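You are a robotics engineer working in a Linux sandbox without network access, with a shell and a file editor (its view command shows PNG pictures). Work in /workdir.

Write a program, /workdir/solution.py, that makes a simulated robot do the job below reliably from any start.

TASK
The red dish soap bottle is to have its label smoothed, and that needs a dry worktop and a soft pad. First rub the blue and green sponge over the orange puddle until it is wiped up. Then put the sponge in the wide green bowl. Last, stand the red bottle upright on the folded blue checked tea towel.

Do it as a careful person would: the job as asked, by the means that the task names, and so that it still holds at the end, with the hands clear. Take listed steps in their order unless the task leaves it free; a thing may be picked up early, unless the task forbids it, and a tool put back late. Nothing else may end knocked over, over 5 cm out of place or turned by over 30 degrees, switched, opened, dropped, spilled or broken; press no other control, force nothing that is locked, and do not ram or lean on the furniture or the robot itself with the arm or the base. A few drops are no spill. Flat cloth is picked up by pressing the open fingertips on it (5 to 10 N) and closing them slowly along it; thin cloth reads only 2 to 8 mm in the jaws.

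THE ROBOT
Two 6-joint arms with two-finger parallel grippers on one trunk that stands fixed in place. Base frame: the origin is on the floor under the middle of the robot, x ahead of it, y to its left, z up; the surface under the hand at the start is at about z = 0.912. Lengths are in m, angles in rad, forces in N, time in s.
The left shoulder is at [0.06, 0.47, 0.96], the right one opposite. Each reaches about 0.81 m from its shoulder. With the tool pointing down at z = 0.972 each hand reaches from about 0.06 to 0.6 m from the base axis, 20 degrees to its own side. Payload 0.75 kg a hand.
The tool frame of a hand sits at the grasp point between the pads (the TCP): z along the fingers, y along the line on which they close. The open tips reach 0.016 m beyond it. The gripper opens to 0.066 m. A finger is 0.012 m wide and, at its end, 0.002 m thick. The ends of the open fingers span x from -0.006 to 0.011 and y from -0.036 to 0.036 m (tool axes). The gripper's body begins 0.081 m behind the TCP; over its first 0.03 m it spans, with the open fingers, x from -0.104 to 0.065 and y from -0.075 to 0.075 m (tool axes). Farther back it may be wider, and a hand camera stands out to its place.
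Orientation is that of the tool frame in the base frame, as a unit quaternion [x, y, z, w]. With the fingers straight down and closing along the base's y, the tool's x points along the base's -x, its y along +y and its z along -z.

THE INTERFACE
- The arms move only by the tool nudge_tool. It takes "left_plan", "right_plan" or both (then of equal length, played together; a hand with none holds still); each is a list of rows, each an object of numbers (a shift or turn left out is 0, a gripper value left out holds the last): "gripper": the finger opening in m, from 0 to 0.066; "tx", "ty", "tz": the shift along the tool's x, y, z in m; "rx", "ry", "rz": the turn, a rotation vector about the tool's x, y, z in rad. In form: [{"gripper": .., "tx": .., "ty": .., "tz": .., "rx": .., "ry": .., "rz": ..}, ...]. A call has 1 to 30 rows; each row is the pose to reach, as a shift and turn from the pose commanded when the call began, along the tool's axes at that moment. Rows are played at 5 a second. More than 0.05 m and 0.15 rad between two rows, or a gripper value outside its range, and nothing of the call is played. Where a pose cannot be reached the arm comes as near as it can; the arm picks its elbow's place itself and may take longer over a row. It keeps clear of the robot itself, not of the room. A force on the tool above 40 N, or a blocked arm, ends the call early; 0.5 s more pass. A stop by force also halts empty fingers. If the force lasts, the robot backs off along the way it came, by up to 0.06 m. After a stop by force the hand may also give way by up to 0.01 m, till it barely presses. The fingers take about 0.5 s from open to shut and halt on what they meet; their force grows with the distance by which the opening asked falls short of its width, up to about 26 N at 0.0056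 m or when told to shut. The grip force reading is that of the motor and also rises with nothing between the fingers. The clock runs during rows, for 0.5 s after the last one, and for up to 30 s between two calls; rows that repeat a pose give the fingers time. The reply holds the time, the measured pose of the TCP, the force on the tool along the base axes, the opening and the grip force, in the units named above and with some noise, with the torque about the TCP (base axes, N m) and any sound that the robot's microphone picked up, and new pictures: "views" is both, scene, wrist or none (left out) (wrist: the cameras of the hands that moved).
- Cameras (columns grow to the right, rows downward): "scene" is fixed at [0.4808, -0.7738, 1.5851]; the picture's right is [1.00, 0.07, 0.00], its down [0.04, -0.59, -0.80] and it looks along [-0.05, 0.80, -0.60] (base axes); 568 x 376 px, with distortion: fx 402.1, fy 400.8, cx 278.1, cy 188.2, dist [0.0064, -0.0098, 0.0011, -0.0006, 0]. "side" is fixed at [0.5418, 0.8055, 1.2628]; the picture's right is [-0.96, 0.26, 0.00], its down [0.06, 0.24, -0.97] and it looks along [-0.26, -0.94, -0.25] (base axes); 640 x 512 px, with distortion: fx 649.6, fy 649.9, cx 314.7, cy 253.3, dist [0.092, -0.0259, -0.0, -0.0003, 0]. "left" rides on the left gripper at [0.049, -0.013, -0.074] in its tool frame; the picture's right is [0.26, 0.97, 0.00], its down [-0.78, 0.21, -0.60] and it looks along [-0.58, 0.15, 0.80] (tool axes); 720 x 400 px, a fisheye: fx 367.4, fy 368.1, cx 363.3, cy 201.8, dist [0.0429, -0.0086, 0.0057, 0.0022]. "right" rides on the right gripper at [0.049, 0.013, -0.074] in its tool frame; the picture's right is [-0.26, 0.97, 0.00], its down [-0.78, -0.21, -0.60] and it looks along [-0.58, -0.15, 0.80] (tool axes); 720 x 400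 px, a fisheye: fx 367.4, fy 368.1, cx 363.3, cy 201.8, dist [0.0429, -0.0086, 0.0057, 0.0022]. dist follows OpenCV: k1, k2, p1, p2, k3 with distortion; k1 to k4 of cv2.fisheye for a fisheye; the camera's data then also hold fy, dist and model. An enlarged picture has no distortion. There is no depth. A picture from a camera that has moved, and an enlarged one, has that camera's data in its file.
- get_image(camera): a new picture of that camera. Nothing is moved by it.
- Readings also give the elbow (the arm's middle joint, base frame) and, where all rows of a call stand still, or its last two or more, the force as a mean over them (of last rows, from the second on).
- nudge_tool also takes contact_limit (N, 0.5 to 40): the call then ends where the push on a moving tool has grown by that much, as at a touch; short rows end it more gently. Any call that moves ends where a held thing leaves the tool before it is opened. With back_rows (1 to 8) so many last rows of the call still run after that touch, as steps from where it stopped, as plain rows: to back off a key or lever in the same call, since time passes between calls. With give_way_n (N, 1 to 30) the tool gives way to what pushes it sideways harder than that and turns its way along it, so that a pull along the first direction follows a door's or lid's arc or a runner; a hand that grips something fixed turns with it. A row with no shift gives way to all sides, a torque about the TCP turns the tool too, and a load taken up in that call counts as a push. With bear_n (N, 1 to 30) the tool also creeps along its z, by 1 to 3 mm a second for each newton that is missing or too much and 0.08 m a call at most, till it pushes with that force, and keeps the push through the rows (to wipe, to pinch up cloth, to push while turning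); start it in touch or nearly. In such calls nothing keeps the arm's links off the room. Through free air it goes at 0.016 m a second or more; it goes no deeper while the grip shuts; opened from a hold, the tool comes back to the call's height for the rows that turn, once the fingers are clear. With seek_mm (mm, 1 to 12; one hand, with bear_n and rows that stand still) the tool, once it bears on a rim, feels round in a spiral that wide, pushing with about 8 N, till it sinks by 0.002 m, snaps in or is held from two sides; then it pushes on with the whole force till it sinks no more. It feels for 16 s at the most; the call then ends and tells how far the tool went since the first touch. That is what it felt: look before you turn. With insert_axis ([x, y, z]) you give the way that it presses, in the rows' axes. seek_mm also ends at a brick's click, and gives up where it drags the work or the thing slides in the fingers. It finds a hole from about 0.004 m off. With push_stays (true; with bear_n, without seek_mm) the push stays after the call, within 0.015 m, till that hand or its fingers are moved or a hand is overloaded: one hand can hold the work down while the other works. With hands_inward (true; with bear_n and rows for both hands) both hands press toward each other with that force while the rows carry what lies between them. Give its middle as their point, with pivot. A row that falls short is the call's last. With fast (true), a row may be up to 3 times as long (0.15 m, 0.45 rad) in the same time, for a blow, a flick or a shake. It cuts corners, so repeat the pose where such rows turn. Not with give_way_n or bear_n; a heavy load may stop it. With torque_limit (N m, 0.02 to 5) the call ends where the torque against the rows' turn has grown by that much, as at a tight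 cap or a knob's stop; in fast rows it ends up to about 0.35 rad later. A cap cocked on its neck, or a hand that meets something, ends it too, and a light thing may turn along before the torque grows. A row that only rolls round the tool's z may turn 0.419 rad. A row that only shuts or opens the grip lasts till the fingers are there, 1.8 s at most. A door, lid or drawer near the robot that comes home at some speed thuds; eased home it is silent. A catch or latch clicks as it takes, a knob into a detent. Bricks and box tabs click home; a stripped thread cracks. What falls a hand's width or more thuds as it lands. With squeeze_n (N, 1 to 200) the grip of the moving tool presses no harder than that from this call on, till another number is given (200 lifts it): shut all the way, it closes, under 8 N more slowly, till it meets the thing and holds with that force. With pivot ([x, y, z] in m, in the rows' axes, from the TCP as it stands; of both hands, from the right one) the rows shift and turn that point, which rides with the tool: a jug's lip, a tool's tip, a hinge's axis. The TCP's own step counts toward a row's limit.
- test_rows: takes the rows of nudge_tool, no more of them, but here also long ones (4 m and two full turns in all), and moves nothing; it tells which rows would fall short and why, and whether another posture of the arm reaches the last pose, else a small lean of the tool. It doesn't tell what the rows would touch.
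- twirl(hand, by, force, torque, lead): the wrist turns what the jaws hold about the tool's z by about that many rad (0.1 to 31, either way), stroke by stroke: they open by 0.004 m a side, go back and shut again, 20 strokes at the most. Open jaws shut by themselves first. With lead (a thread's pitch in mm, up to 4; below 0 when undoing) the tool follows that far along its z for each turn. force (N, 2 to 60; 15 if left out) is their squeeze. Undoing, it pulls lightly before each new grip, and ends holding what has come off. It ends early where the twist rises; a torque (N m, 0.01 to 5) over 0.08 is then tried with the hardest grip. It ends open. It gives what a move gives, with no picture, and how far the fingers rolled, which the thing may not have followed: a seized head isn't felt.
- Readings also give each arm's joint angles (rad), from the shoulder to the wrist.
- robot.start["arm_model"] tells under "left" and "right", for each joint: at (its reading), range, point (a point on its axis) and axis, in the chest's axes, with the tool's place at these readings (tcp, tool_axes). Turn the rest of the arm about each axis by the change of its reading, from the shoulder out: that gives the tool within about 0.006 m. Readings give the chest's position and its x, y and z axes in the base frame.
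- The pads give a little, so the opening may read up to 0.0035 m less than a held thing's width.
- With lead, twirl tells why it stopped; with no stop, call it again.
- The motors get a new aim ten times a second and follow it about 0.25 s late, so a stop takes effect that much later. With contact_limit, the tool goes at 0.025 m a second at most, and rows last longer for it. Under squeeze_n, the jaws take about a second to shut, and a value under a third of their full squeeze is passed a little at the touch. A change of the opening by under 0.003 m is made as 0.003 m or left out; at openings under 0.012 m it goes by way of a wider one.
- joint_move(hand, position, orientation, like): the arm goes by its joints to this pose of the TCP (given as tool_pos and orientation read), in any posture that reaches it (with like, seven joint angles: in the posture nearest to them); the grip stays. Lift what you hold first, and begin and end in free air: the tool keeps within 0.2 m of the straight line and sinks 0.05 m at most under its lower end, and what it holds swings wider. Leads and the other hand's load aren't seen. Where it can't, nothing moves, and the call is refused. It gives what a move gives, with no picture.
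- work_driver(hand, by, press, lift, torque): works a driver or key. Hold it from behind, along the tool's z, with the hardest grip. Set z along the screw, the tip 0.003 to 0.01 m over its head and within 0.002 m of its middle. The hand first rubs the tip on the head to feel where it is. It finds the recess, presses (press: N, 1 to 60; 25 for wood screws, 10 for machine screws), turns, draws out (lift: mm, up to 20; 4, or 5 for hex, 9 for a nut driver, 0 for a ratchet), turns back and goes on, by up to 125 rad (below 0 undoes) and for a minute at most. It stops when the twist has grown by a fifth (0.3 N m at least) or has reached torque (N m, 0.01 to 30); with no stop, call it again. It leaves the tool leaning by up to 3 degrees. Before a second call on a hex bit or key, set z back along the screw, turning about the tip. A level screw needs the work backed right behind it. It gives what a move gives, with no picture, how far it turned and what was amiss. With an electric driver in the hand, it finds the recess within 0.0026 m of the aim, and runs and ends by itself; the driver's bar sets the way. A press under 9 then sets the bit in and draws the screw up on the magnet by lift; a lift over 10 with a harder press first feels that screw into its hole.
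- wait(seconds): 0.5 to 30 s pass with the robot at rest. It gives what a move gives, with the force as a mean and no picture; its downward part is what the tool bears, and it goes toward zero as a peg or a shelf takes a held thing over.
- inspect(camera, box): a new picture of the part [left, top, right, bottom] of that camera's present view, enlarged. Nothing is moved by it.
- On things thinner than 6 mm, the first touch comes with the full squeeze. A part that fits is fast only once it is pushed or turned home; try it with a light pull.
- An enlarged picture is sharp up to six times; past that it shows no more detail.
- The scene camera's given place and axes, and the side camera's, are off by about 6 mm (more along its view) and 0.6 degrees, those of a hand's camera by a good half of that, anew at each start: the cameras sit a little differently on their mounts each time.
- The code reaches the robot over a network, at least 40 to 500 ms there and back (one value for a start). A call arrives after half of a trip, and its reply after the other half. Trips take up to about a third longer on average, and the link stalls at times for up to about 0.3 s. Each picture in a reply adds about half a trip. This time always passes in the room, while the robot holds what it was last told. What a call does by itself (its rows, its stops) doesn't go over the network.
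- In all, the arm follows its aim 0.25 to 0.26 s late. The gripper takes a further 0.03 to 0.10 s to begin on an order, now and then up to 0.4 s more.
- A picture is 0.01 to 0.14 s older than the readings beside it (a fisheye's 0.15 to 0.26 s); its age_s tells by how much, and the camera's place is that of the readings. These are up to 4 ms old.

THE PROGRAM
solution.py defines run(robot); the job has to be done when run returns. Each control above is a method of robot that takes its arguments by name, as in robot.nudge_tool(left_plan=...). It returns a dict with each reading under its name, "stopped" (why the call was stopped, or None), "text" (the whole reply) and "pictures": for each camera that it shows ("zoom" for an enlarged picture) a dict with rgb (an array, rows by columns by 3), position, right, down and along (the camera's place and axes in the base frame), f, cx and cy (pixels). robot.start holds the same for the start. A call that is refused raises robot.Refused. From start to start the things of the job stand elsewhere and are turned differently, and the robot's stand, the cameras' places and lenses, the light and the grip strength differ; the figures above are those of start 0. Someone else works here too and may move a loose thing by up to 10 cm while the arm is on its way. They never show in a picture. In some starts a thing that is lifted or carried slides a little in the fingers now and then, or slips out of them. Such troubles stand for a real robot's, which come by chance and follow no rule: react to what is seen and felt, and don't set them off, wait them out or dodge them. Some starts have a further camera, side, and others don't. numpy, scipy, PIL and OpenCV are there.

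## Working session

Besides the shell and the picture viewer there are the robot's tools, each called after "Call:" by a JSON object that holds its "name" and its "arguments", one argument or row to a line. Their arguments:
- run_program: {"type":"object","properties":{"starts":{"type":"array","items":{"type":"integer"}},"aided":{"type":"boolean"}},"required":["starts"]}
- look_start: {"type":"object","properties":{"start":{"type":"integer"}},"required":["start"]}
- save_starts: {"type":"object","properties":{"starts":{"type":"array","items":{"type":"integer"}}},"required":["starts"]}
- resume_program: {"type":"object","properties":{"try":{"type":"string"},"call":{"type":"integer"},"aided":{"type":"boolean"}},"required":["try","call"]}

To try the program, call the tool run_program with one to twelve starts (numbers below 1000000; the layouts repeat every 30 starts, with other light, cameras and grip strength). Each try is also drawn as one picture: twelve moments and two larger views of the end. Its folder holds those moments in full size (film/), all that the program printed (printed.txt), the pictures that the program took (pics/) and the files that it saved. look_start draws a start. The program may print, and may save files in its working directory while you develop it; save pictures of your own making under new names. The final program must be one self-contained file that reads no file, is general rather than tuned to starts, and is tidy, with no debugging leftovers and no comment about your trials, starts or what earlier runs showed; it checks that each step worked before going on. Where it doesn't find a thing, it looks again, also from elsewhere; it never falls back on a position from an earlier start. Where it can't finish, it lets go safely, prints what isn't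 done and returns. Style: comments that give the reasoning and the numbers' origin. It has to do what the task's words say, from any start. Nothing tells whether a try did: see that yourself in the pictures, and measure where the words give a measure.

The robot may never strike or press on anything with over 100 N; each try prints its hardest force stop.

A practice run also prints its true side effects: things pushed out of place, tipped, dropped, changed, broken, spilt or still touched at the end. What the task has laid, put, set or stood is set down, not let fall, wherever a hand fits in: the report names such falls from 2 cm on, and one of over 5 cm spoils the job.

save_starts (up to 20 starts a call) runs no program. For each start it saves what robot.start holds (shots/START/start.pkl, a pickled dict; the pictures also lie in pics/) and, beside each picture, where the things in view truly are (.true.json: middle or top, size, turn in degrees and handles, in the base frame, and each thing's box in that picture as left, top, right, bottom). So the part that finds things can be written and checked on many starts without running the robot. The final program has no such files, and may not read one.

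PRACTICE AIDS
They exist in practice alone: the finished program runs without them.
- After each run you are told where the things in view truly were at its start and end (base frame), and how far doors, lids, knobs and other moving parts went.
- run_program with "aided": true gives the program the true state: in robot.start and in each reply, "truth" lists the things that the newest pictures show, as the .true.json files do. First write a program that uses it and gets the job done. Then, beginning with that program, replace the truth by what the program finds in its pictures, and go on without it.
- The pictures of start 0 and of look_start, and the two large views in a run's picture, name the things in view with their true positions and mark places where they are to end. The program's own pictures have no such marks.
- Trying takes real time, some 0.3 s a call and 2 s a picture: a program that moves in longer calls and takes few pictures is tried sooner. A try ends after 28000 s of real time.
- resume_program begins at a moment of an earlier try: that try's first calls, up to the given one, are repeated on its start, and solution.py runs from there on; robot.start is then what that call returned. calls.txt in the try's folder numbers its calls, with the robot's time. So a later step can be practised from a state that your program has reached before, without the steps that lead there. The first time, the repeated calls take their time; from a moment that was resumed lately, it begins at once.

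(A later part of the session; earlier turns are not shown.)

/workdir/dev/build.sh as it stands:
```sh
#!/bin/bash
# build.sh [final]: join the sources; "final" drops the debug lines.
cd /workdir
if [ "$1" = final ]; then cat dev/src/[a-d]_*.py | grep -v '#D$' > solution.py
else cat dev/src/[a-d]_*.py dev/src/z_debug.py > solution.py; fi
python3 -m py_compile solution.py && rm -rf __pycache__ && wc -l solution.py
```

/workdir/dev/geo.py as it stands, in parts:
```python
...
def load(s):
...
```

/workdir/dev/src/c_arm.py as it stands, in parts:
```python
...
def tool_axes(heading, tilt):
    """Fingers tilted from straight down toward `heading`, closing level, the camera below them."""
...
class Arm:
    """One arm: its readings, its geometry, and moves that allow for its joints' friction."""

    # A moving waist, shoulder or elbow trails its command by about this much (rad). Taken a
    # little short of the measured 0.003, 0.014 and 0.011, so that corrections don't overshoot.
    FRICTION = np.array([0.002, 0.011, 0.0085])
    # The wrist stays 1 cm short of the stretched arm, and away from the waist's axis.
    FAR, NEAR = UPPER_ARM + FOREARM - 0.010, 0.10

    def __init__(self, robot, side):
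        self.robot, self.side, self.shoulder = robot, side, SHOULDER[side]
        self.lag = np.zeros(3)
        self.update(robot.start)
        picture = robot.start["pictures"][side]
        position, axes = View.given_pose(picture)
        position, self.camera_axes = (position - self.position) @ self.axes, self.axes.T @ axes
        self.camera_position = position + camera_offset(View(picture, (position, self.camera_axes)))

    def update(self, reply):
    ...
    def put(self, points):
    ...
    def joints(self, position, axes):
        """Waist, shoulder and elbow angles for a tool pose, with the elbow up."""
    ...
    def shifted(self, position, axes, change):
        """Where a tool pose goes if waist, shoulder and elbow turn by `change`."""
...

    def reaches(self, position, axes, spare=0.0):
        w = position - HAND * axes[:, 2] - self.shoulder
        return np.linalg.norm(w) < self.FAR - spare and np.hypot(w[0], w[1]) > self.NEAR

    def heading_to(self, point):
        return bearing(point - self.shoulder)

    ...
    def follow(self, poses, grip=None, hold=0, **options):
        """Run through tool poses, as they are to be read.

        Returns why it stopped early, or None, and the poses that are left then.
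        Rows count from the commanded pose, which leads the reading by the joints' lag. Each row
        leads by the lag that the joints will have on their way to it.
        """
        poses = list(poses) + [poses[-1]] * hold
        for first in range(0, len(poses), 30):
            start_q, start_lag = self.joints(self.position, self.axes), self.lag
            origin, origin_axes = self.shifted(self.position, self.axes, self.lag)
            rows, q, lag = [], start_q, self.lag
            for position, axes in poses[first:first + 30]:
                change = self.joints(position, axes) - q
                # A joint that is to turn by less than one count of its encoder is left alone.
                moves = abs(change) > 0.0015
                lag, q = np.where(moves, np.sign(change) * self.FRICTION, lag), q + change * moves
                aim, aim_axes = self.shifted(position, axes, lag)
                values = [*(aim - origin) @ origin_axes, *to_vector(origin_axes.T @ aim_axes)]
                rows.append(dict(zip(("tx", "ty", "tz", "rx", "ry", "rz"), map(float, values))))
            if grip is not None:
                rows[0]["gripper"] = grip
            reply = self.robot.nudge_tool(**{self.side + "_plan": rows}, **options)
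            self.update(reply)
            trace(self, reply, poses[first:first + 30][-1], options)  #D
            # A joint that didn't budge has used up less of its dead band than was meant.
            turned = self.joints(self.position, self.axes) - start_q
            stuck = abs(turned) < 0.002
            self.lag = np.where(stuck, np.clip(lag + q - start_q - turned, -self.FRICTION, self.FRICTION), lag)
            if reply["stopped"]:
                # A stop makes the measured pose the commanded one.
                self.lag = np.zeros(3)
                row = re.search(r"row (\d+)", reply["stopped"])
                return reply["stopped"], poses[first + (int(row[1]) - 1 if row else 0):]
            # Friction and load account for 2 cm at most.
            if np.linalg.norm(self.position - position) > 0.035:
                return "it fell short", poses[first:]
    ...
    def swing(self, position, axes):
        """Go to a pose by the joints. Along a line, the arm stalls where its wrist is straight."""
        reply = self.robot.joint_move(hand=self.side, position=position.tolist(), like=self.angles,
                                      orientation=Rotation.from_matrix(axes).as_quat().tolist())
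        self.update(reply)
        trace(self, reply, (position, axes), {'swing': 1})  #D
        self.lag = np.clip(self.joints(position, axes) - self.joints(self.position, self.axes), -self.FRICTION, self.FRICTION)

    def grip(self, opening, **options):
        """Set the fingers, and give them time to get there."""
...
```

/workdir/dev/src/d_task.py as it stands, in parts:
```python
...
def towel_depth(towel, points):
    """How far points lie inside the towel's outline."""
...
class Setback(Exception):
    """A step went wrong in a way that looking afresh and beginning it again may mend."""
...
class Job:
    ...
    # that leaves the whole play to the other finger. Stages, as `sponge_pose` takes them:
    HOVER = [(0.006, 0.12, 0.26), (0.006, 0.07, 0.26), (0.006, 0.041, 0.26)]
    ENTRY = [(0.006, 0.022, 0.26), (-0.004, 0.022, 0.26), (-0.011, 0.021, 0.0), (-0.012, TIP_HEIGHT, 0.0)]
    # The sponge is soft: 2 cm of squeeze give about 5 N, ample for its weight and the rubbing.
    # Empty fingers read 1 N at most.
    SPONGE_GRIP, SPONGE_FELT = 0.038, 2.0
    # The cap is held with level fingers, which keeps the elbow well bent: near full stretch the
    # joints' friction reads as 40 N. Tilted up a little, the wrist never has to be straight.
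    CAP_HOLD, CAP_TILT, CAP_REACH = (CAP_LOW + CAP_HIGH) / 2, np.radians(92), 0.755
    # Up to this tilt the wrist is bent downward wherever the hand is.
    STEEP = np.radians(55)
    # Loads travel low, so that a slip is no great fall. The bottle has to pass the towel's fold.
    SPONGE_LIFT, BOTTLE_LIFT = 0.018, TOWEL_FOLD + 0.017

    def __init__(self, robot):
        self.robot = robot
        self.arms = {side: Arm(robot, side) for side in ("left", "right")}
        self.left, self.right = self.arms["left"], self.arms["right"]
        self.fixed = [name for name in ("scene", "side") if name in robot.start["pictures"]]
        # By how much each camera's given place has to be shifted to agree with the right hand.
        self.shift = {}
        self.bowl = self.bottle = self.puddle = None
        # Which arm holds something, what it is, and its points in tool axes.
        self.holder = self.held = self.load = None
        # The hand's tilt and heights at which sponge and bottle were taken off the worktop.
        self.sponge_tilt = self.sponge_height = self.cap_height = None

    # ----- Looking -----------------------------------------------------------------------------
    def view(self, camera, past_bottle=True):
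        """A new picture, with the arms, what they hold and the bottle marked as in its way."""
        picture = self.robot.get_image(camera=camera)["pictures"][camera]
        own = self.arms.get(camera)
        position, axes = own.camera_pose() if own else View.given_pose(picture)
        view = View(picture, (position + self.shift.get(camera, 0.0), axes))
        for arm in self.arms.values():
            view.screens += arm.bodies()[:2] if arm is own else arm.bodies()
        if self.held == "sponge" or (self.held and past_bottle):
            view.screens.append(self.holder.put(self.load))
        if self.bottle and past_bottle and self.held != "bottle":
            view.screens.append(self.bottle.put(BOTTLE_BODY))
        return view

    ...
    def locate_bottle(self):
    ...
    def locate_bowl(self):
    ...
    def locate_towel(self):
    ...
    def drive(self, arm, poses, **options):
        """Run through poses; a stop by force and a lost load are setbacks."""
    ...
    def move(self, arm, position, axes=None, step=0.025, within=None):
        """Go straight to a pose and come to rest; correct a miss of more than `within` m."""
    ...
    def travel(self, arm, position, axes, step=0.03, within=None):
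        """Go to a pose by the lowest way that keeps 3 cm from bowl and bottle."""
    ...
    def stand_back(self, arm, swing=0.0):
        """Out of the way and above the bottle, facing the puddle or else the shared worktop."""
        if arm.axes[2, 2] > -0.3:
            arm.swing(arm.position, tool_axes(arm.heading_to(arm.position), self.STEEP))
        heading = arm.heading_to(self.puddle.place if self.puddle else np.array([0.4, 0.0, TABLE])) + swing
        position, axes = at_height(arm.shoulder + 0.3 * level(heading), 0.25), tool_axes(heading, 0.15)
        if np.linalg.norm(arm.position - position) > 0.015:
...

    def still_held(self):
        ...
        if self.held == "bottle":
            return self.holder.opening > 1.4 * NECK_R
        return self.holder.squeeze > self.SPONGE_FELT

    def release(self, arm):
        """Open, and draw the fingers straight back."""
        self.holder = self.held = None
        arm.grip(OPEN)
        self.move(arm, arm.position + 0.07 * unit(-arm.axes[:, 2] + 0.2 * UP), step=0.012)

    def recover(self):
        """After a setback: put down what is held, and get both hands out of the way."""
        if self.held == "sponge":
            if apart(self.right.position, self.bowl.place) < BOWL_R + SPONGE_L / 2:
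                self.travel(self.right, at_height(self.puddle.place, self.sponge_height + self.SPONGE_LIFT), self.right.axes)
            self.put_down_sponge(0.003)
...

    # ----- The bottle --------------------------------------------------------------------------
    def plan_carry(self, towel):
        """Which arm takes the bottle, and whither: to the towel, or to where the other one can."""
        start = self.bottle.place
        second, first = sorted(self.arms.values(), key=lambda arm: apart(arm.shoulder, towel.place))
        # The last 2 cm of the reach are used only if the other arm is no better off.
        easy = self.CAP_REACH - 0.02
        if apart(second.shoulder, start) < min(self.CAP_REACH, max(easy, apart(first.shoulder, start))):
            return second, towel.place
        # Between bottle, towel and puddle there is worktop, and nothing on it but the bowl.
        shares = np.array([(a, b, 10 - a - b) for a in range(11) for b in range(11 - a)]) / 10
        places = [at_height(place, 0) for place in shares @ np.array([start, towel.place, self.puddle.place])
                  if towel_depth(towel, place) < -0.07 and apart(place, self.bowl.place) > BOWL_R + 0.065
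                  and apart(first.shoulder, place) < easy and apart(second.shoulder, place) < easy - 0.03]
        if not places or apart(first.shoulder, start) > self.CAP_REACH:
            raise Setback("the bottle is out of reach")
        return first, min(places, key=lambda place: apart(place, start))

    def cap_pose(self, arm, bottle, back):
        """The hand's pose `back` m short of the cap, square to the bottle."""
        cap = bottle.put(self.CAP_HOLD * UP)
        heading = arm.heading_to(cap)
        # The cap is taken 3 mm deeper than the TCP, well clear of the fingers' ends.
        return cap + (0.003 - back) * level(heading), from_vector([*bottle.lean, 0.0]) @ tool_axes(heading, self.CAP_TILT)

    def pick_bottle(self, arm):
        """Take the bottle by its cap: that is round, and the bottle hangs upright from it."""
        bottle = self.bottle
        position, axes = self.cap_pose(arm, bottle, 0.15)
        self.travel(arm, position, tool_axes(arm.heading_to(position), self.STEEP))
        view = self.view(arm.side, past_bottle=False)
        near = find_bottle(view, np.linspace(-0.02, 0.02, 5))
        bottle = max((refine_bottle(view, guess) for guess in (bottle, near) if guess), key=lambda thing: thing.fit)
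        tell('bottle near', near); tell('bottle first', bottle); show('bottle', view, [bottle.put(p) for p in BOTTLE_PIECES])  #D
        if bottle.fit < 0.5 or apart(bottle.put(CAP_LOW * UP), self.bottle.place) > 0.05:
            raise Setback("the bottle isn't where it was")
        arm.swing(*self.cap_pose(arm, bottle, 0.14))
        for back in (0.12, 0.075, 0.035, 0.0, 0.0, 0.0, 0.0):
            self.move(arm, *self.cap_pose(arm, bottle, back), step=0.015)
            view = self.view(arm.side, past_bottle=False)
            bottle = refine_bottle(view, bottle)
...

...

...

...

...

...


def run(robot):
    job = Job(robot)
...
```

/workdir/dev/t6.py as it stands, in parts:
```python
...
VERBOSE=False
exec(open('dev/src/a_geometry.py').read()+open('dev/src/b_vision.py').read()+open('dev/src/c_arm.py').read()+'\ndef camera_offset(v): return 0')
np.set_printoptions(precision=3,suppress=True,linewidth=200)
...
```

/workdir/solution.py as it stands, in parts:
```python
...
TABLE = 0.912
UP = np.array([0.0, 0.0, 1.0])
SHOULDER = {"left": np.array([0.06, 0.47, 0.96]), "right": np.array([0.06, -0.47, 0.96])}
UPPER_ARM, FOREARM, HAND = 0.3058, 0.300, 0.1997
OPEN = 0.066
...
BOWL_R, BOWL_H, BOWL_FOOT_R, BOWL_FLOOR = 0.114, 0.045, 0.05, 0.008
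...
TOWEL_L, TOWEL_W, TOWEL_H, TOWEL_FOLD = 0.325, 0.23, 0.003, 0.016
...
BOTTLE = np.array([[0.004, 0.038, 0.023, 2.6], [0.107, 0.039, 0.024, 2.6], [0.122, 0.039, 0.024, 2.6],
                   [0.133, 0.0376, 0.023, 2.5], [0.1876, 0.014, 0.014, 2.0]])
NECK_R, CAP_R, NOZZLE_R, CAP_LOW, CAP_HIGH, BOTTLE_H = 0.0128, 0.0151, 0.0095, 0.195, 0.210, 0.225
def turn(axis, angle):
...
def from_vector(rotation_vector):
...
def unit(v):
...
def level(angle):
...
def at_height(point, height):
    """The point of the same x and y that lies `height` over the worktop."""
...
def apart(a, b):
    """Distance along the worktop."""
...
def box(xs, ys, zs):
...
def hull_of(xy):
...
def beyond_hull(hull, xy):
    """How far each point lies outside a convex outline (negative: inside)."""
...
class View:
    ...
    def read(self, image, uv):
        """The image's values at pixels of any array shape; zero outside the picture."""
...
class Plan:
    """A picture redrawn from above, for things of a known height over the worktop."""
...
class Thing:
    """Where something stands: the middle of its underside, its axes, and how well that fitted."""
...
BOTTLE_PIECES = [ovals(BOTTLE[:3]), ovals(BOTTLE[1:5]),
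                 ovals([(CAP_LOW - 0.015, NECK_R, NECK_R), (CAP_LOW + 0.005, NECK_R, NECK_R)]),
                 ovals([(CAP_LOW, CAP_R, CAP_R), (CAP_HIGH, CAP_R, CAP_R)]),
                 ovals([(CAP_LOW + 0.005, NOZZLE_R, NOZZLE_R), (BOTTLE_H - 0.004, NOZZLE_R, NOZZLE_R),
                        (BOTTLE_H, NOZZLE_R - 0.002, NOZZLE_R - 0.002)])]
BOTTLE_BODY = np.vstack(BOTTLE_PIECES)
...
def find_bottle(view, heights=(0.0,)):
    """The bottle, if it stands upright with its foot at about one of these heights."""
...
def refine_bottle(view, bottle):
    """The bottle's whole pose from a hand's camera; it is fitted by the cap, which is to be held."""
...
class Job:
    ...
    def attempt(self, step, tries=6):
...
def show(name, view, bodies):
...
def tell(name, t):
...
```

View /workdir/dev/b.png

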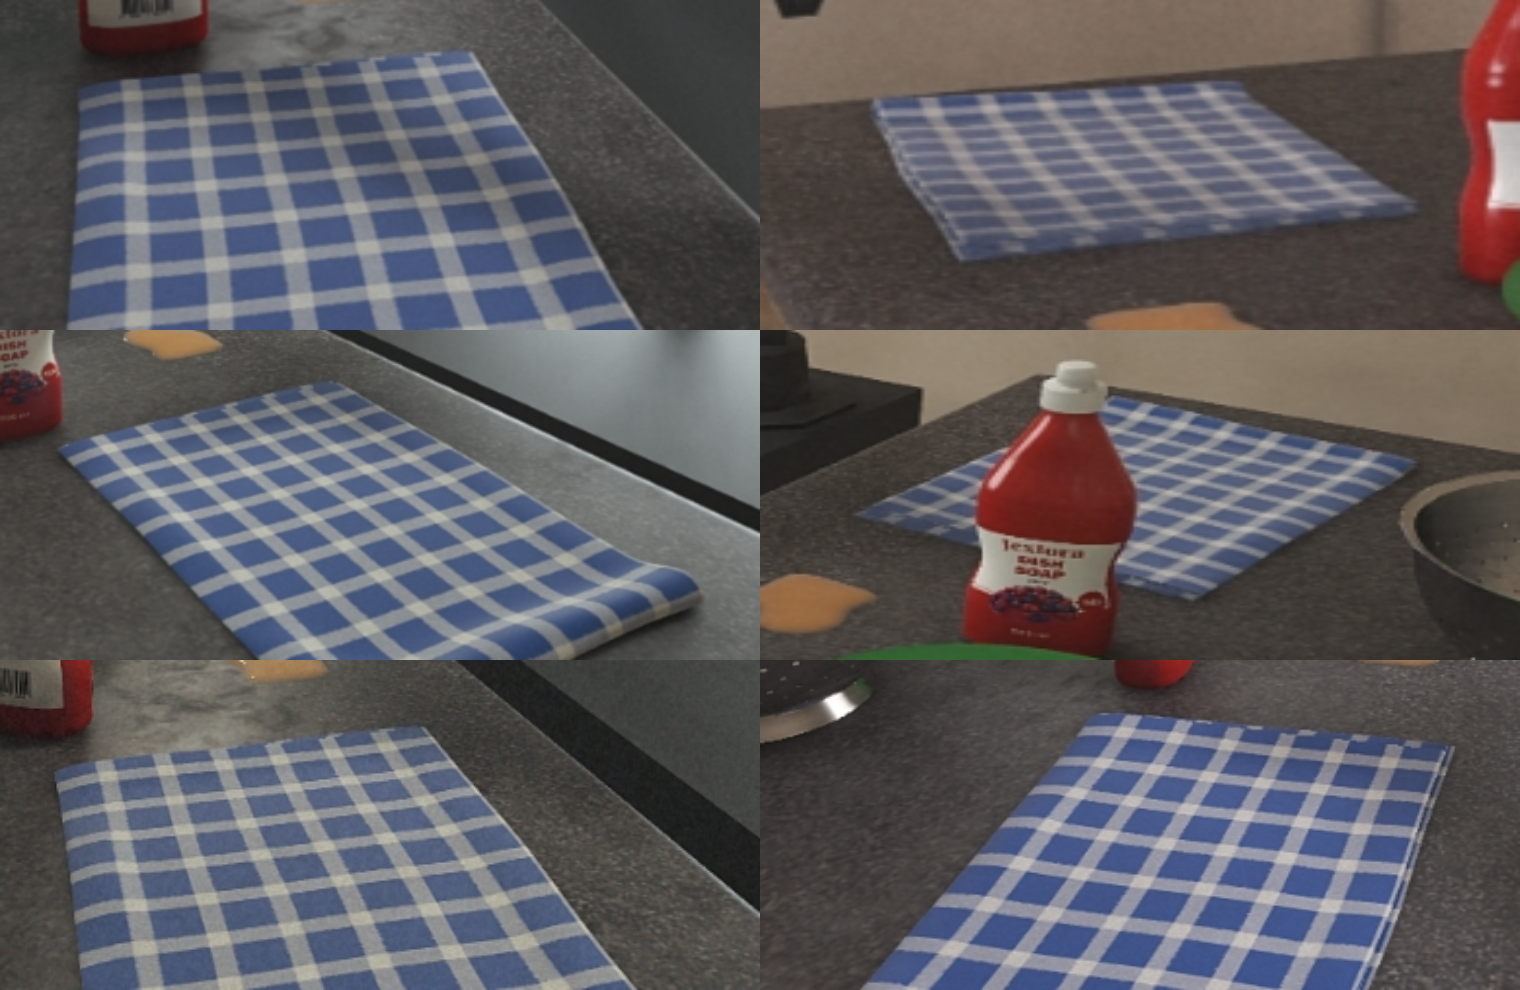

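```bash
cd /workdir && python3 - <<'E'
import re
p='dev/src/c_arm.py'; s=open(p).read()
s=s.replace('''    # A moving waist, shoulder or elbow trails its command by about this much (rad). Taken a
    # little short of the measured 0.003, 0.014 and 0.011, so that corrections don't overshoot.
    FRICTION = np.array([0.002, 0.011, 0.0085])
''','''    # By how much the command leads the waist, the shoulder and the elbow (rad): as they turn
    # back or up, as they turn on or down, and at the most while they rest. Taken a little short
    # of what was measured, so that corrections don't overshoot.
    FREE = np.array([[-0.002, -0.011, -0.0085], [0.002, 0.011, 0.0085], [0.002, 0.011, 0.0085]])
    # The bottle's weight shifts and widens these dead bands.
    LADEN = np.array([[-0.002, -0.042, -0.014], [0.002, -0.003, 0.004], [0.002, -0.024, 0.0]])
''')
s=s.replace('''        self.lag = np.zeros(3)
        self.update(robot.start)''','''        self.lag, self.band = np.zeros(3), self.FREE
        self.update(robot.start)''')
s=s.replace('''    def reaches(self, position, axes, spare=0.0):''','''    def by_elbow(self, position, axes):
        """The position of that height and heading which is reached without raising the shoulder."""
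        waist, dip, _ = self.joints(position, axes)
        dip = max(dip, self.joints(self.position, self.axes)[1])
        rise = position[2] - HAND * axes[2, 2] - self.shoulder[2]
        reach = UPPER_ARM * np.cos(dip) + np.sqrt(max(0.0, FOREARM ** 2 - (rise + UPPER_ARM * np.sin(dip)) ** 2))
        return self.shoulder + reach * level(waist) + rise * UP + HAND * axes[:, 2]

    def reaches(self, position, axes, spare=0.0):''')
s=s.replace('''        poses = list(poses) + [poses[-1]] * hold
        for first in range(0, len(poses), 30):
            start_q, start_lag = self.joints(self.position, self.axes), self.lag
            origin, origin_axes = self.shifted(self.position, self.axes, self.lag)
            rows, q, lag = [], start_q, self.lag
''','''        poses = list(poses) + [poses[-1]] * hold
        low, high, resting = self.band
        for first in range(0, len(poses), 30):
            start_q = self.joints(self.position, self.axes)
            origin, origin_axes = self.shifted(self.position, self.axes, self.lag)
            rows, q, lag, needed = [], start_q, self.lag, np.minimum(self.lag, resting)
''')
s=s.replace('''                lag, q = np.where(moves, np.sign(change) * self.FRICTION, lag), q + change * moves
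''','''                needed, q = np.where(moves, np.where(change < 0, low, high), needed), q + change * moves
                # The wide laden band is crossed in two rows, which keeps each within its limit.
                lag = lag + np.clip(needed - lag, -np.ptp(self.FREE), np.ptp(self.FREE))
''')
s=s.replace("np.clip(lag + q - start_q - turned, -self.FRICTION, self.FRICTION)","np.clip(lag + q - start_q - turned, low, high)")
s=s.replace("self.joints(self.position, self.axes), -self.FRICTION, self.FRICTION)","self.joints(self.position, self.axes), *self.band[:2])")
open(p,'w').write(s)

p='dev/src/d_task.py'; s=open(p).read()
a=s.index("    # ----- The bottle ------"); b=s.index("def run(robot):")
new='''    # ----- The bottle --------------------------------------------------------------------------
    def carry_costs(self, arm, starts, goals):
        """For each start and goal, what it costs the arm to carry the bottle so: 1, and the risks."""
        ends = starts[:, None] - arm.shoulder, goals[None] - arm.shoulder
        r0, r1 = (np.hypot(end[..., 0], end[..., 1]) for end in ends)
        a0, a1 = (np.arctan2(end[..., 1], end[..., 0]) for end in ends)
        length, inward = np.linalg.norm(ends[1] - ends[0], axis=2), r1 < r0 - 0.003
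        # The last 3.5 cm of the reach, and of the shoulder's strength, cost up to another carry.
        cost = 1 + length + sum(np.maximum(over / 0.035 + 1, 0) for over in (np.maximum(r0, r1) - self.CAP_REACH,
                                                                            np.where(inward, r0 - self.strong, -1)))
        barred = (np.maximum(r0, r1) > self.CAP_REACH) | (r1 < self.CAP_NEAREST) | (inward & (r0 > self.strong))
        # The foot passes the bowl's rim with 1.5 cm to spare, unless it stood nearer.
        bowl = self.bowl.place - arm.shoulder
        room = np.minimum(BOWL_R + BOTTLE[0, 1] + 0.015, np.linalg.norm((ends[0] - bowl)[..., :2], axis=2) - 0.002)
        for share in np.linspace(0.125, 1, 8):
            radius, angle = r0 + share * (r1 - r0), a0 + share * (a1 - a0)
            barred |= np.hypot(radius * np.cos(angle) - bowl[0], radius * np.sin(angle) - bowl[1]) < room
        return np.where(barred, np.inf, cost)

    def plan_carry(self, arms, start, towel):
        """Which of the arms takes the bottle, and whither: to the towel's middle, or on its way.

        Far out, an arm can swing the bottle round and push it farther, but not draw it in. The
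        shoulders are so far apart that one arm's swing brings it nearer to the other's.
        """
        # Between bottle, towel, puddle and bowl there is worktop, and nothing else on it. The
        # foot has to stand wholly on the towel or wholly beside it, with 2.5 cm for errors.
        corners = np.array([start, towel.place, self.puddle.place, self.bowl.place])[:, :2]
        grid = box(Plan.X[::3], Plan.Y[::3], [TABLE])
        depth = towel_depth(towel, grid) / (BOTTLE[0, 1] + 0.025)
        places = np.vstack([towel.place, grid[(depth > 1) | (depth < -1) & (beyond_hull(hull_of(corners), grid[:, :2]) < 0.015)]])
        onward = np.minimum(*(self.carry_costs(arm, places, places) for arm in self.arms.values()))
        remaining = np.r_[0.0, np.full(len(places) - 1, np.inf)]
        for _ in range(3):
            remaining = np.minimum(remaining, (onward + remaining).min(axis=1))
        totals = np.vstack([self.carry_costs(arm, at_height(start, 0)[None], places) + remaining for arm in arms])
        if not np.isfinite(totals.min()):
            raise Setback("the bottle can't be brought to the towel")
        which, place = np.unravel_index(totals.argmin(), totals.shape)
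        print('plan', arms[which].side, start[:2], '->', places[place][:2], f'{totals.min():.2f} r {apart(start, arms[which].shoulder):.3f} -> {apart(places[place], arms[which].shoulder):.3f}') if hasattr(self, 'robot') else 0  #D
        return arms[which], places[place]

    def cap_pose(self, arm, bottle, back):
        """The hand's pose `back` m short of the cap, square to the bottle."""
        cap = bottle.put(self.CAP_HOLD * UP)
        heading = arm.heading_to(cap)
        # The cap is taken 3 mm deeper than the TCP, well clear of the fingers' ends.
        return cap + (0.003 - back) * level(heading), from_vector([*bottle.lean, 0.0]) @ tool_axes(heading, self.CAP_TILT)

    def sight_cap(self, arm, bottle, search=False):
        """The bottle by the hand's camera, starting from where it is thought to be."""
        view = self.view(arm.side, past_bottle=False)
        guesses = [bottle, find_bottle(view, np.linspace(-0.02, 0.02, 5)) if search else None]
        # With its posture, the hand's error changes by up to 6 degrees: 2 cm at the cap.
        shifts = sorted(box([-0.012, 0, 0.012], np.linspace(-0.024, 0.024, 5), [0]), key=np.linalg.norm)[1:]
        guesses += [Thing(bottle.place + arm.axes @ shift, bottle.yaw, lean=bottle.lean) for shift in shifts]
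        best = None
        for guess in filter(None, guesses):
            found = refine_bottle(view, guess)
            best = found if best is None or found.fit > best.fit else best
            if best.fit > 0.65:
                break
        tell('cap', best); show('bottle', view, [best.put(p) for p in BOTTLE_PIECES])  #D
        if best.fit < 0.45 or apart(best.put(CAP_LOW * UP), self.bottle.place) > 0.06:
            raise Setback("the bottle isn't where it was")
        return best

    def pick_bottle(self, arm):
        """Take the bottle by its cap: that is round, and the bottle hangs upright from it."""
        position, _ = self.cap_pose(arm, self.bottle, 0.15)
        self.travel(arm, position, tool_axes(arm.heading_to(position), self.STEEP))
        bottle = self.sight_cap(arm, self.bottle, search=True)
        arm.swing(*self.cap_pose(arm, bottle, 0.13))
        for back in (0.09, 0.04, 0.0, 0.0, 0.0, 0.0, 0.0):
            self.move(arm, *self.cap_pose(arm, bottle, back), step=0.015)
            bottle = self.sight_cap(arm, bottle)
            position, axes = self.cap_pose(arm, bottle, back)
            miss = position - arm.position
            print(f'   back {back} miss {(miss @ axes * 1000).round(1)}')  #D
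            if back == 0 and max(abs(miss @ axes[:, :2])) < 0.002 and np.linalg.norm(miss) < 0.005:
                break
        arm.grip(0.0)
        if not self.on_cap(arm):
            raise Setback("the fingers missed the cap")
        self.holder, self.held = arm, "bottle"
        self.load = (bottle.put(BOTTLE_BODY) - arm.position) @ arm.axes
        self.cap_height, self.cap_axes = arm.position[2] - TABLE, turn("z", -arm.heading_to(arm.position)) @ arm.axes
        self.bottle = Thing(at_height(arm.position, 0), bottle.yaw)

    @staticmethod
    def on_cap(arm):
        """On the cap the opening reads 26.5 mm; on the nozzle above it, 11 mm less."""
        return 1.5 * CAP_R < arm.opening < 2.2 * CAP_R

    def haul(self, arm, radius, heading, lift):
        """Take the bottle along an arc round the shoulder, on which no joint has to turn back."""
        start = np.array([apart(arm.shoulder, arm.position), arm.heading_to(arm.position), arm.position[2] - TABLE])
        end = np.array([radius, heading, self.cap_height + lift])
        # Rows of 14 mm along the worktop, or 7 mm up or down.
        count = 1 + int(np.linalg.norm((end - start) * [1, radius, 2]) / 0.014)
        poses = []
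        for radius, heading, height in np.linspace(start, end, count + 1)[1:]:
            position, axes = at_height(arm.shoulder + radius * level(heading), height), turn("z", heading) @ self.cap_axes
            poses.append((arm.by_elbow(position, axes) if start[0] > self.strong else position, axes))
        self.drive(arm, poses, hold=2)

    def carry_bottle(self, arm, goal):
        """Lift the bottle and carry it in short legs, after each of which height and grip are checked."""
        radius, heading = apart(arm.shoulder, arm.position), arm.heading_to(arm.position)
        arm.band = arm.LADEN
        self.drive(arm, [(arm.position, arm.axes)], hold=1)
        # Rising at this slant is the shoulder's work alone, and so shows whether it is up to it.
        inward = apart(arm.shoulder, goal) < radius - 0.01 and arm.position[2] < TABLE + self.cap_height + 0.01
        start = np.array([radius - 0.35 * self.BOTTLE_LIFT * inward, heading])
        end = np.array([apart(arm.shoulder, goal), arm.heading_to(goal)])
        for point in np.linspace(start, end, 2 + int(apart(arm.position, goal) / 0.07)):
            for _ in range(3):
                self.haul(arm, *point, self.BOTTLE_LIFT)
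                if not self.on_cap(arm):
                    raise Setback("the bottle has slid in the fingers")
                sag = TABLE + self.cap_height + self.BOTTLE_LIFT - arm.position[2]
                if abs(sag) < 0.005:
                    break
            if sag > 0.01:
                self.strong = min(self.strong, apart(arm.shoulder, arm.position) - 0.015)
                raise Setback("the arm can't bear the bottle so far out")

    def put_down_bottle(self, arm):
        """Lower the bottle till the hand bears on it with 5 N, and let go."""
        if arm.position[2] > TABLE + self.cap_height + 0.016:
            self.haul(arm, apart(arm.shoulder, arm.position), arm.heading_to(arm.position), 0.013)
        for _ in range(3):
            before = arm.position[2]
            self.drive(arm, [(arm.position, arm.axes)], hold=9, bear_n=5, insert_axis=(-UP @ arm.axes).tolist())
            if arm.position[2] < TABLE + self.cap_height + TOWEL_H + 0.005 or before - arm.position[2] < 0.003:
                break
        self.bottle = Thing(at_height(arm.position, 0))
        self.release(arm)

    def stand_bottle(self):
        for _ in range(6):
            self.locate_bottle()
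            towel = self.locate_towel()
            # So near the middle, the foot is 3 cm or more from any edge.
            if apart(self.bottle.place, towel.place) < TOWEL_W / 2 - BOTTLE[0, 1] - 0.03:
                return
            self.locate_bowl()
            arm, _ = self.plan_carry([self.left, self.right], self.bottle.place, towel)
            self.pick_bottle(arm)
            for _ in range(3):
                self.carry_bottle(arm, self.plan_carry([arm], arm.position, towel)[1])
                # The towel may have been moved meanwhile.
                aimed, towel = towel, self.locate_towel()
                if apart(aimed.place, towel.place) < 0.03:
                    break
            self.put_down_bottle(arm)
            self.stand_back(arm)
        raise Setback("the bottle doesn't stand on the towel")


'''
s=s[:a]+new+s[b:]
s=s.replace('''    CAP_HOLD, CAP_TILT, CAP_REACH = (CAP_LOW + CAP_HIGH) / 2, np.radians(92), 0.755
''','''    CAP_HOLD, CAP_TILT = (CAP_LOW + CAP_HIGH) / 2, np.radians(92)
    CAP_NEAREST, CAP_REACH = 0.34, 0.76
    # With the bottle 0.68 m out the shoulder's motor still raises the arm; at 0.70 m it stalls.
    STRONG = 0.675
''')
s=s.replace("SPONGE_LIFT, BOTTLE_LIFT = 0.018, TOWEL_FOLD + 0.017","SPONGE_LIFT, BOTTLE_LIFT = 0.018, TOWEL_FOLD + 0.012")
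s=s.replace('''        self.sponge_tilt = self.sponge_height = self.cap_height = None
''','''        self.sponge_tilt = self.sponge_height = self.cap_axes = self.cap_height = None
        self.strong = self.STRONG
''')
s=s.replace("        # The hand's tilt and heights at which sponge and bottle were taken off the worktop.","        # The hand's tilts and heights at which sponge and bottle were taken off the worktop.")
s=s.replace("            return self.holder.opening > 1.4 * NECK_R","            return self.holder.opening > NOZZLE_R")
s=s.replace('''        self.holder = self.held = None
        arm.grip(OPEN)
        self.move(arm, arm.position + 0.07 * unit(-arm.axes[:, 2] + 0.2 * UP), step=0.012)
''','''        self.holder = self.held = None
        arm.band = arm.FREE
        arm.grip(OPEN)
        clear = arm.position + 0.07 * unit(-arm.axes[:, 2] + 0.2 * UP)
        if arm.is_level():
            arm.swing(clear, arm.axes)
        else:
            self.move(arm, clear, step=0.012)
''')
s=s.replace("        if arm.axes[2, 2] > -0.3:\n","        if arm.is_level():\n")
s=s.replace('''        for arm in self.arms.values():
            if arm.opening < OPEN - 0.004:
                self.release(arm)
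        for arm in self.arms.values():
            self.stand_back(arm)
''','''        for arm in self.arms.values():
            if arm.opening < OPEN - 0.004 or arm.is_level():
                self.release(arm)
        self.bottle = find_bottle(self.view(self.fixed[0], past_bottle=False)) or self.bottle
        for arm in self.arms.values():
            self.stand_back(arm)
''')
open(p,'w').write(s)
p='dev/src/c_arm.py'; s=open(p).read()
s=s.replace('''    def heading_to(self, point):''','''    def is_level(self):
        return self.axes[2, 2] > -0.3

    def heading_to(self, point):''')
open(p,'w').write(s)
E
dev/build.sh
cat > dev/t21.py <<'E'
import sys,time; sys.path.insert(0,'/workdir'); sys.path.insert(0,'/workdir/dev')
from solution import *
from geo import load
import pickle
def job_for(T, puddle):
    j=Job.__new__(Job); j.arms={}
    for side in SHOULDER:
        a=Arm.__new__(Arm); a.side=side; a.shoulder=SHOULDER[side]; j.arms[side]=a
    j.left,j.right=j.arms['left'],j.arms['right']; j.strong=Job.STRONG
    j.bowl=Thing(at_height(T['pasta bowl']['centre'],0)); j.puddle=Thing(at_height(puddle,0)); return j
def chain(j,p,towel):
    out=[]
    for k in range(5):
        if apart(p,towel.place)<0.045: return out
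        try: arm,q=j.plan_carry([j.left,j.right],p,towel)
        except Setback: return out+['FAIL']
        out.append(f"{arm.side[0]} {apart(p,arm.shoulder):.3f}>{apart(q,arm.shoulder):.3f} ({q[0]:.3f},{q[1]:.3f}) t{towel_depth(towel,q):+.3f} b{apart(q,j.bowl.place):.3f}"); p=q
    return out+['LONG']
rng=np.random.default_rng(0); stats={}
for s in range(30):
    d,T=load(s); b=np.array(T['pasta bowl']['centre']); j=job_for(T,b+[-0.2,0.15,0])
    towel=Thing(at_height(T['tea towel']['centre'],0),np.radians(87)); p=at_height(T['dish soap squeeze bottle']['centre'],0)
    t=time.time(); print(s,p[:2],f'b{apart(p,b):.3f} t{towel_depth(towel,p):+.3f}',' | '.join(chain(j,p,towel)),f'{time.time()-t:.2f}s')
    for k in range(12):
        q=p+rng.uniform(0.04,0.1)*level(rng.uniform(0,7))
        if apart(q,b)<0.15 or apart(q,b+[0.19,0.28,0])<0.16 or towel_depth(towel,q)>-0.03: continue
        c=chain(j,q,towel); key='FAIL' if c and c[-1] in('FAIL','LONG') else len(c); stats[key]=stats.get(key,0)+1
        if key=='FAIL': print('     fail',q[:2],[round(apart(q,a),3) for a in SHOULDER.values()],c)
print(stats)
E
python3 dev/t21.py
```

```text
1443 solution.py
0 [0.483 0.019] b0.229 t-0.065 l 0.618>0.420 (0.418,0.250) t+0.115 b0.469 0.08s
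1 [0.492 0.023] b0.248 t-0.063 l 0.622>0.464 (0.468,0.250) t+0.115 b0.469 0.06s
2 [0.526 0.047] b0.198 t-0.085 l 0.629>0.396 (0.418,0.300) t+0.115 b0.469 0.08s
3 [ 0.63  -0.084] b0.167 t-0.115 r 0.688>0.721 (0.486,0.112) t+0.073 b0.397 | l 0.556>0.532 (0.518,0.200) t+0.115 b0.469 0.15s
     fail [ 0.6899 -0.0353] [0.808, 0.765] ['FAIL']
     fail [ 0.7103 -0.0643] [0.842, 0.766] ['FAIL']
4 [ 0.563 -0.024] b0.180 t-0.106 r 0.672>0.723 (0.414,0.160) t+0.066 b0.405 | l 0.471>0.464 (0.468,0.250) t+0.115 b0.469 0.13s
5 [0.467 0.081] b0.245 t-0.054 l 0.563>0.396 (0.418,0.300) t+0.115 b0.469 0.07s
6 [0.638 0.029] b0.229 t-0.052 l 0.727>0.724 (0.570,-0.044) t-0.128 b0.175 | r 0.665>0.662 (0.510,0.016) t-0.072 b0.257 | l 0.639>0.508 (0.518,0.250) t+0.115 b0.469 0.21s
     fail [0.6749 0.0077] [0.769, 0.779] ['FAIL']
     fail [ 0.6957 -0.0007] [0.791, 0.79] ['FAIL']
     fail [0.6926 0.0156] [0.779, 0.797] ['FAIL']
7 [ 0.588 -0.03 ] b0.229 t-0.064 r 0.687>0.721 (0.486,0.112) t+0.073 b0.397 | l 0.556>0.532 (0.518,0.200) t+0.115 b0.469 0.13s
     fail [0.6609 0.0031] [0.761, 0.765] ['FAIL']
8 [0.58  0.028] b0.191 t-0.106 r 0.720>0.722 (0.546,0.064) t-0.072 b0.238 | l 0.633>0.489 (0.518,0.300) t+0.115 b0.469 0.13s
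9 [0.531 0.086] b0.246 t-0.048 l 0.608>0.442 (0.468,0.300) t+0.115 b0.469 0.07s
10 [0.601 0.043] b0.248 t-0.040 r 0.746>0.747 (0.462,0.160) t+0.064 b0.406 | l 0.508>0.508 (0.518,0.250) t+0.115 b0.469 0.13s
11 [ 0.604 -0.078] b0.178 t-0.111 r 0.671>0.721 (0.486,0.112) t+0.073 b0.397 | l 0.556>0.532 (0.518,0.200) t+0.115 b0.469 0.13s
     fail [ 0.689  -0.0277] [0.802, 0.769] ['FAIL']
12 [0.554 0.042] b0.246 t-0.041 l 0.654>0.464 (0.468,0.250) t+0.115 b0.469 0.07s
13 [ 0.59  -0.007] b0.193 t-0.088 r 0.704>0.723 (0.414,0.160) t+0.066 b0.405 | l 0.471>0.464 (0.468,0.250) t+0.115 b0.469 0.14s
14 [ 0.531 -0.03 ] b0.183 t-0.114 r 0.645>0.662 (0.510,0.016) t-0.069 b0.234 | l 0.639>0.464 (0.468,0.250) t+0.115 b0.469 0.12s
15 [ 0.591 -0.001] b0.199 t-0.082 r 0.708>0.723 (0.414,0.160) t+0.066 b0.405 | l 0.471>0.464 (0.468,0.250) t+0.115 b0.469 0.14s
16 [ 0.527 -0.031] b0.184 t-0.115 r 0.641>0.662 (0.510,0.016) t-0.069 b0.234 | l 0.639>0.464 (0.468,0.250) t+0.115 b0.469 0.12s
17 [0.452 0.037] b0.211 t-0.098 l 0.584>0.396 (0.418,0.300) t+0.115 b0.469 0.07s
18 [0.589 0.045] b0.204 t-0.088 r 0.738>0.738 (0.570,0.064) t-0.070 b0.228 | l 0.652>0.489 (0.518,0.300) t+0.115 b0.469 0.12s
     fail [0.6553 0.0173] [0.748, 0.769] ['FAIL']
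     fail [0.666  0.0148] [0.758, 0.776] ['FAIL']
19 [0.491 0.084] b0.241 t-0.049 l 0.579>0.396 (0.418,0.300) t+0.115 b0.469 0.06s
20 [ 0.553 -0.02 ] b0.186 t-0.103 r 0.667>0.723 (0.414,0.160) t+0.066 b0.405 | l 0.471>0.464 (0.468,0.250) t+0.115 b0.469 0.13s
21 [0.629 0.053] b0.204 t-0.078 l 0.705>0.710 (0.606,0.016) t-0.117 b0.172 | r 0.731>0.730 (0.558,0.064) t-0.071 b0.233 | l 0.643>0.489 (0.518,0.300) t+0.115 b0.469 0.20s
     fail [0.6821 0.0669] [0.741, 0.822] ['FAIL']
     fail [0.6719 0.0023] [0.77, 0.773] ['FAIL']
     fail [0.6774 0.0577] [0.742, 0.812] ['FAIL']
     fail [ 0.6675 -0.0006] [0.768, 0.768] ['FAIL']
22 [0.608 0.008] b0.212 t-0.074 r 0.727>0.747 (0.462,0.160) t+0.064 b0.406 | l 0.508>0.508 (0.518,0.250) t+0.115 b0.469 0.13s
     fail [0.6821 0.0092] [0.774, 0.785] ['FAIL']
23 [ 0.49  -0.045] b0.214 t-0.078 l 0.671>0.448 (0.418,0.200) t+0.115 b0.469 0.06s
24 [0.556 0.031] b0.235 t-0.052 l 0.662>0.464 (0.468,0.250) t+0.115 b0.469 0.07s
25 [ 0.58  -0.024] b0.177 t-0.105 r 0.685>0.723 (0.414,0.160) t+0.066 b0.405 | l 0.471>0.464 (0.468,0.250) t+0.115 b0.469 0.14s
26 [0.472 0.013] b0.227 t-0.071 l 0.615>0.420 (0.418,0.250) t+0.115 b0.469 0.06s
27 [0.519 0.007] b0.222 t-0.077 l 0.652>0.464 (0.468,0.250) t+0.115 b0.469 0.06s
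28 [ 0.493 -0.02 ] b0.189 t-0.103 l 0.654>0.420 (0.418,0.250) t+0.115 b0.469 0.06s
29 [ 0.585 -0.072] b0.179 t-0.103 r 0.659>0.719 (0.498,0.100) t+0.064 b0.365 | l 0.573>0.489 (0.468,0.200) t+0.115 b0.469 0.14s
{1: 114, 2: 91, 'FAIL': 14, 3: 8}
```

```bash
cd /workdir && cat > dev/only_bottle.py <<'E'


def run(robot):
    job = Job(robot)
    job.attempt(job.survey)
    print('===== standing the bottle')
    try:
        job.attempt(job.stand_bottle, tries=3)
        print('DONE')
    except Setback as e:
        print('NOT DONE', e)
E
dev/build.sh && cat dev/only_bottle.py >> solution.py
```

```text
1443 solution.py
```

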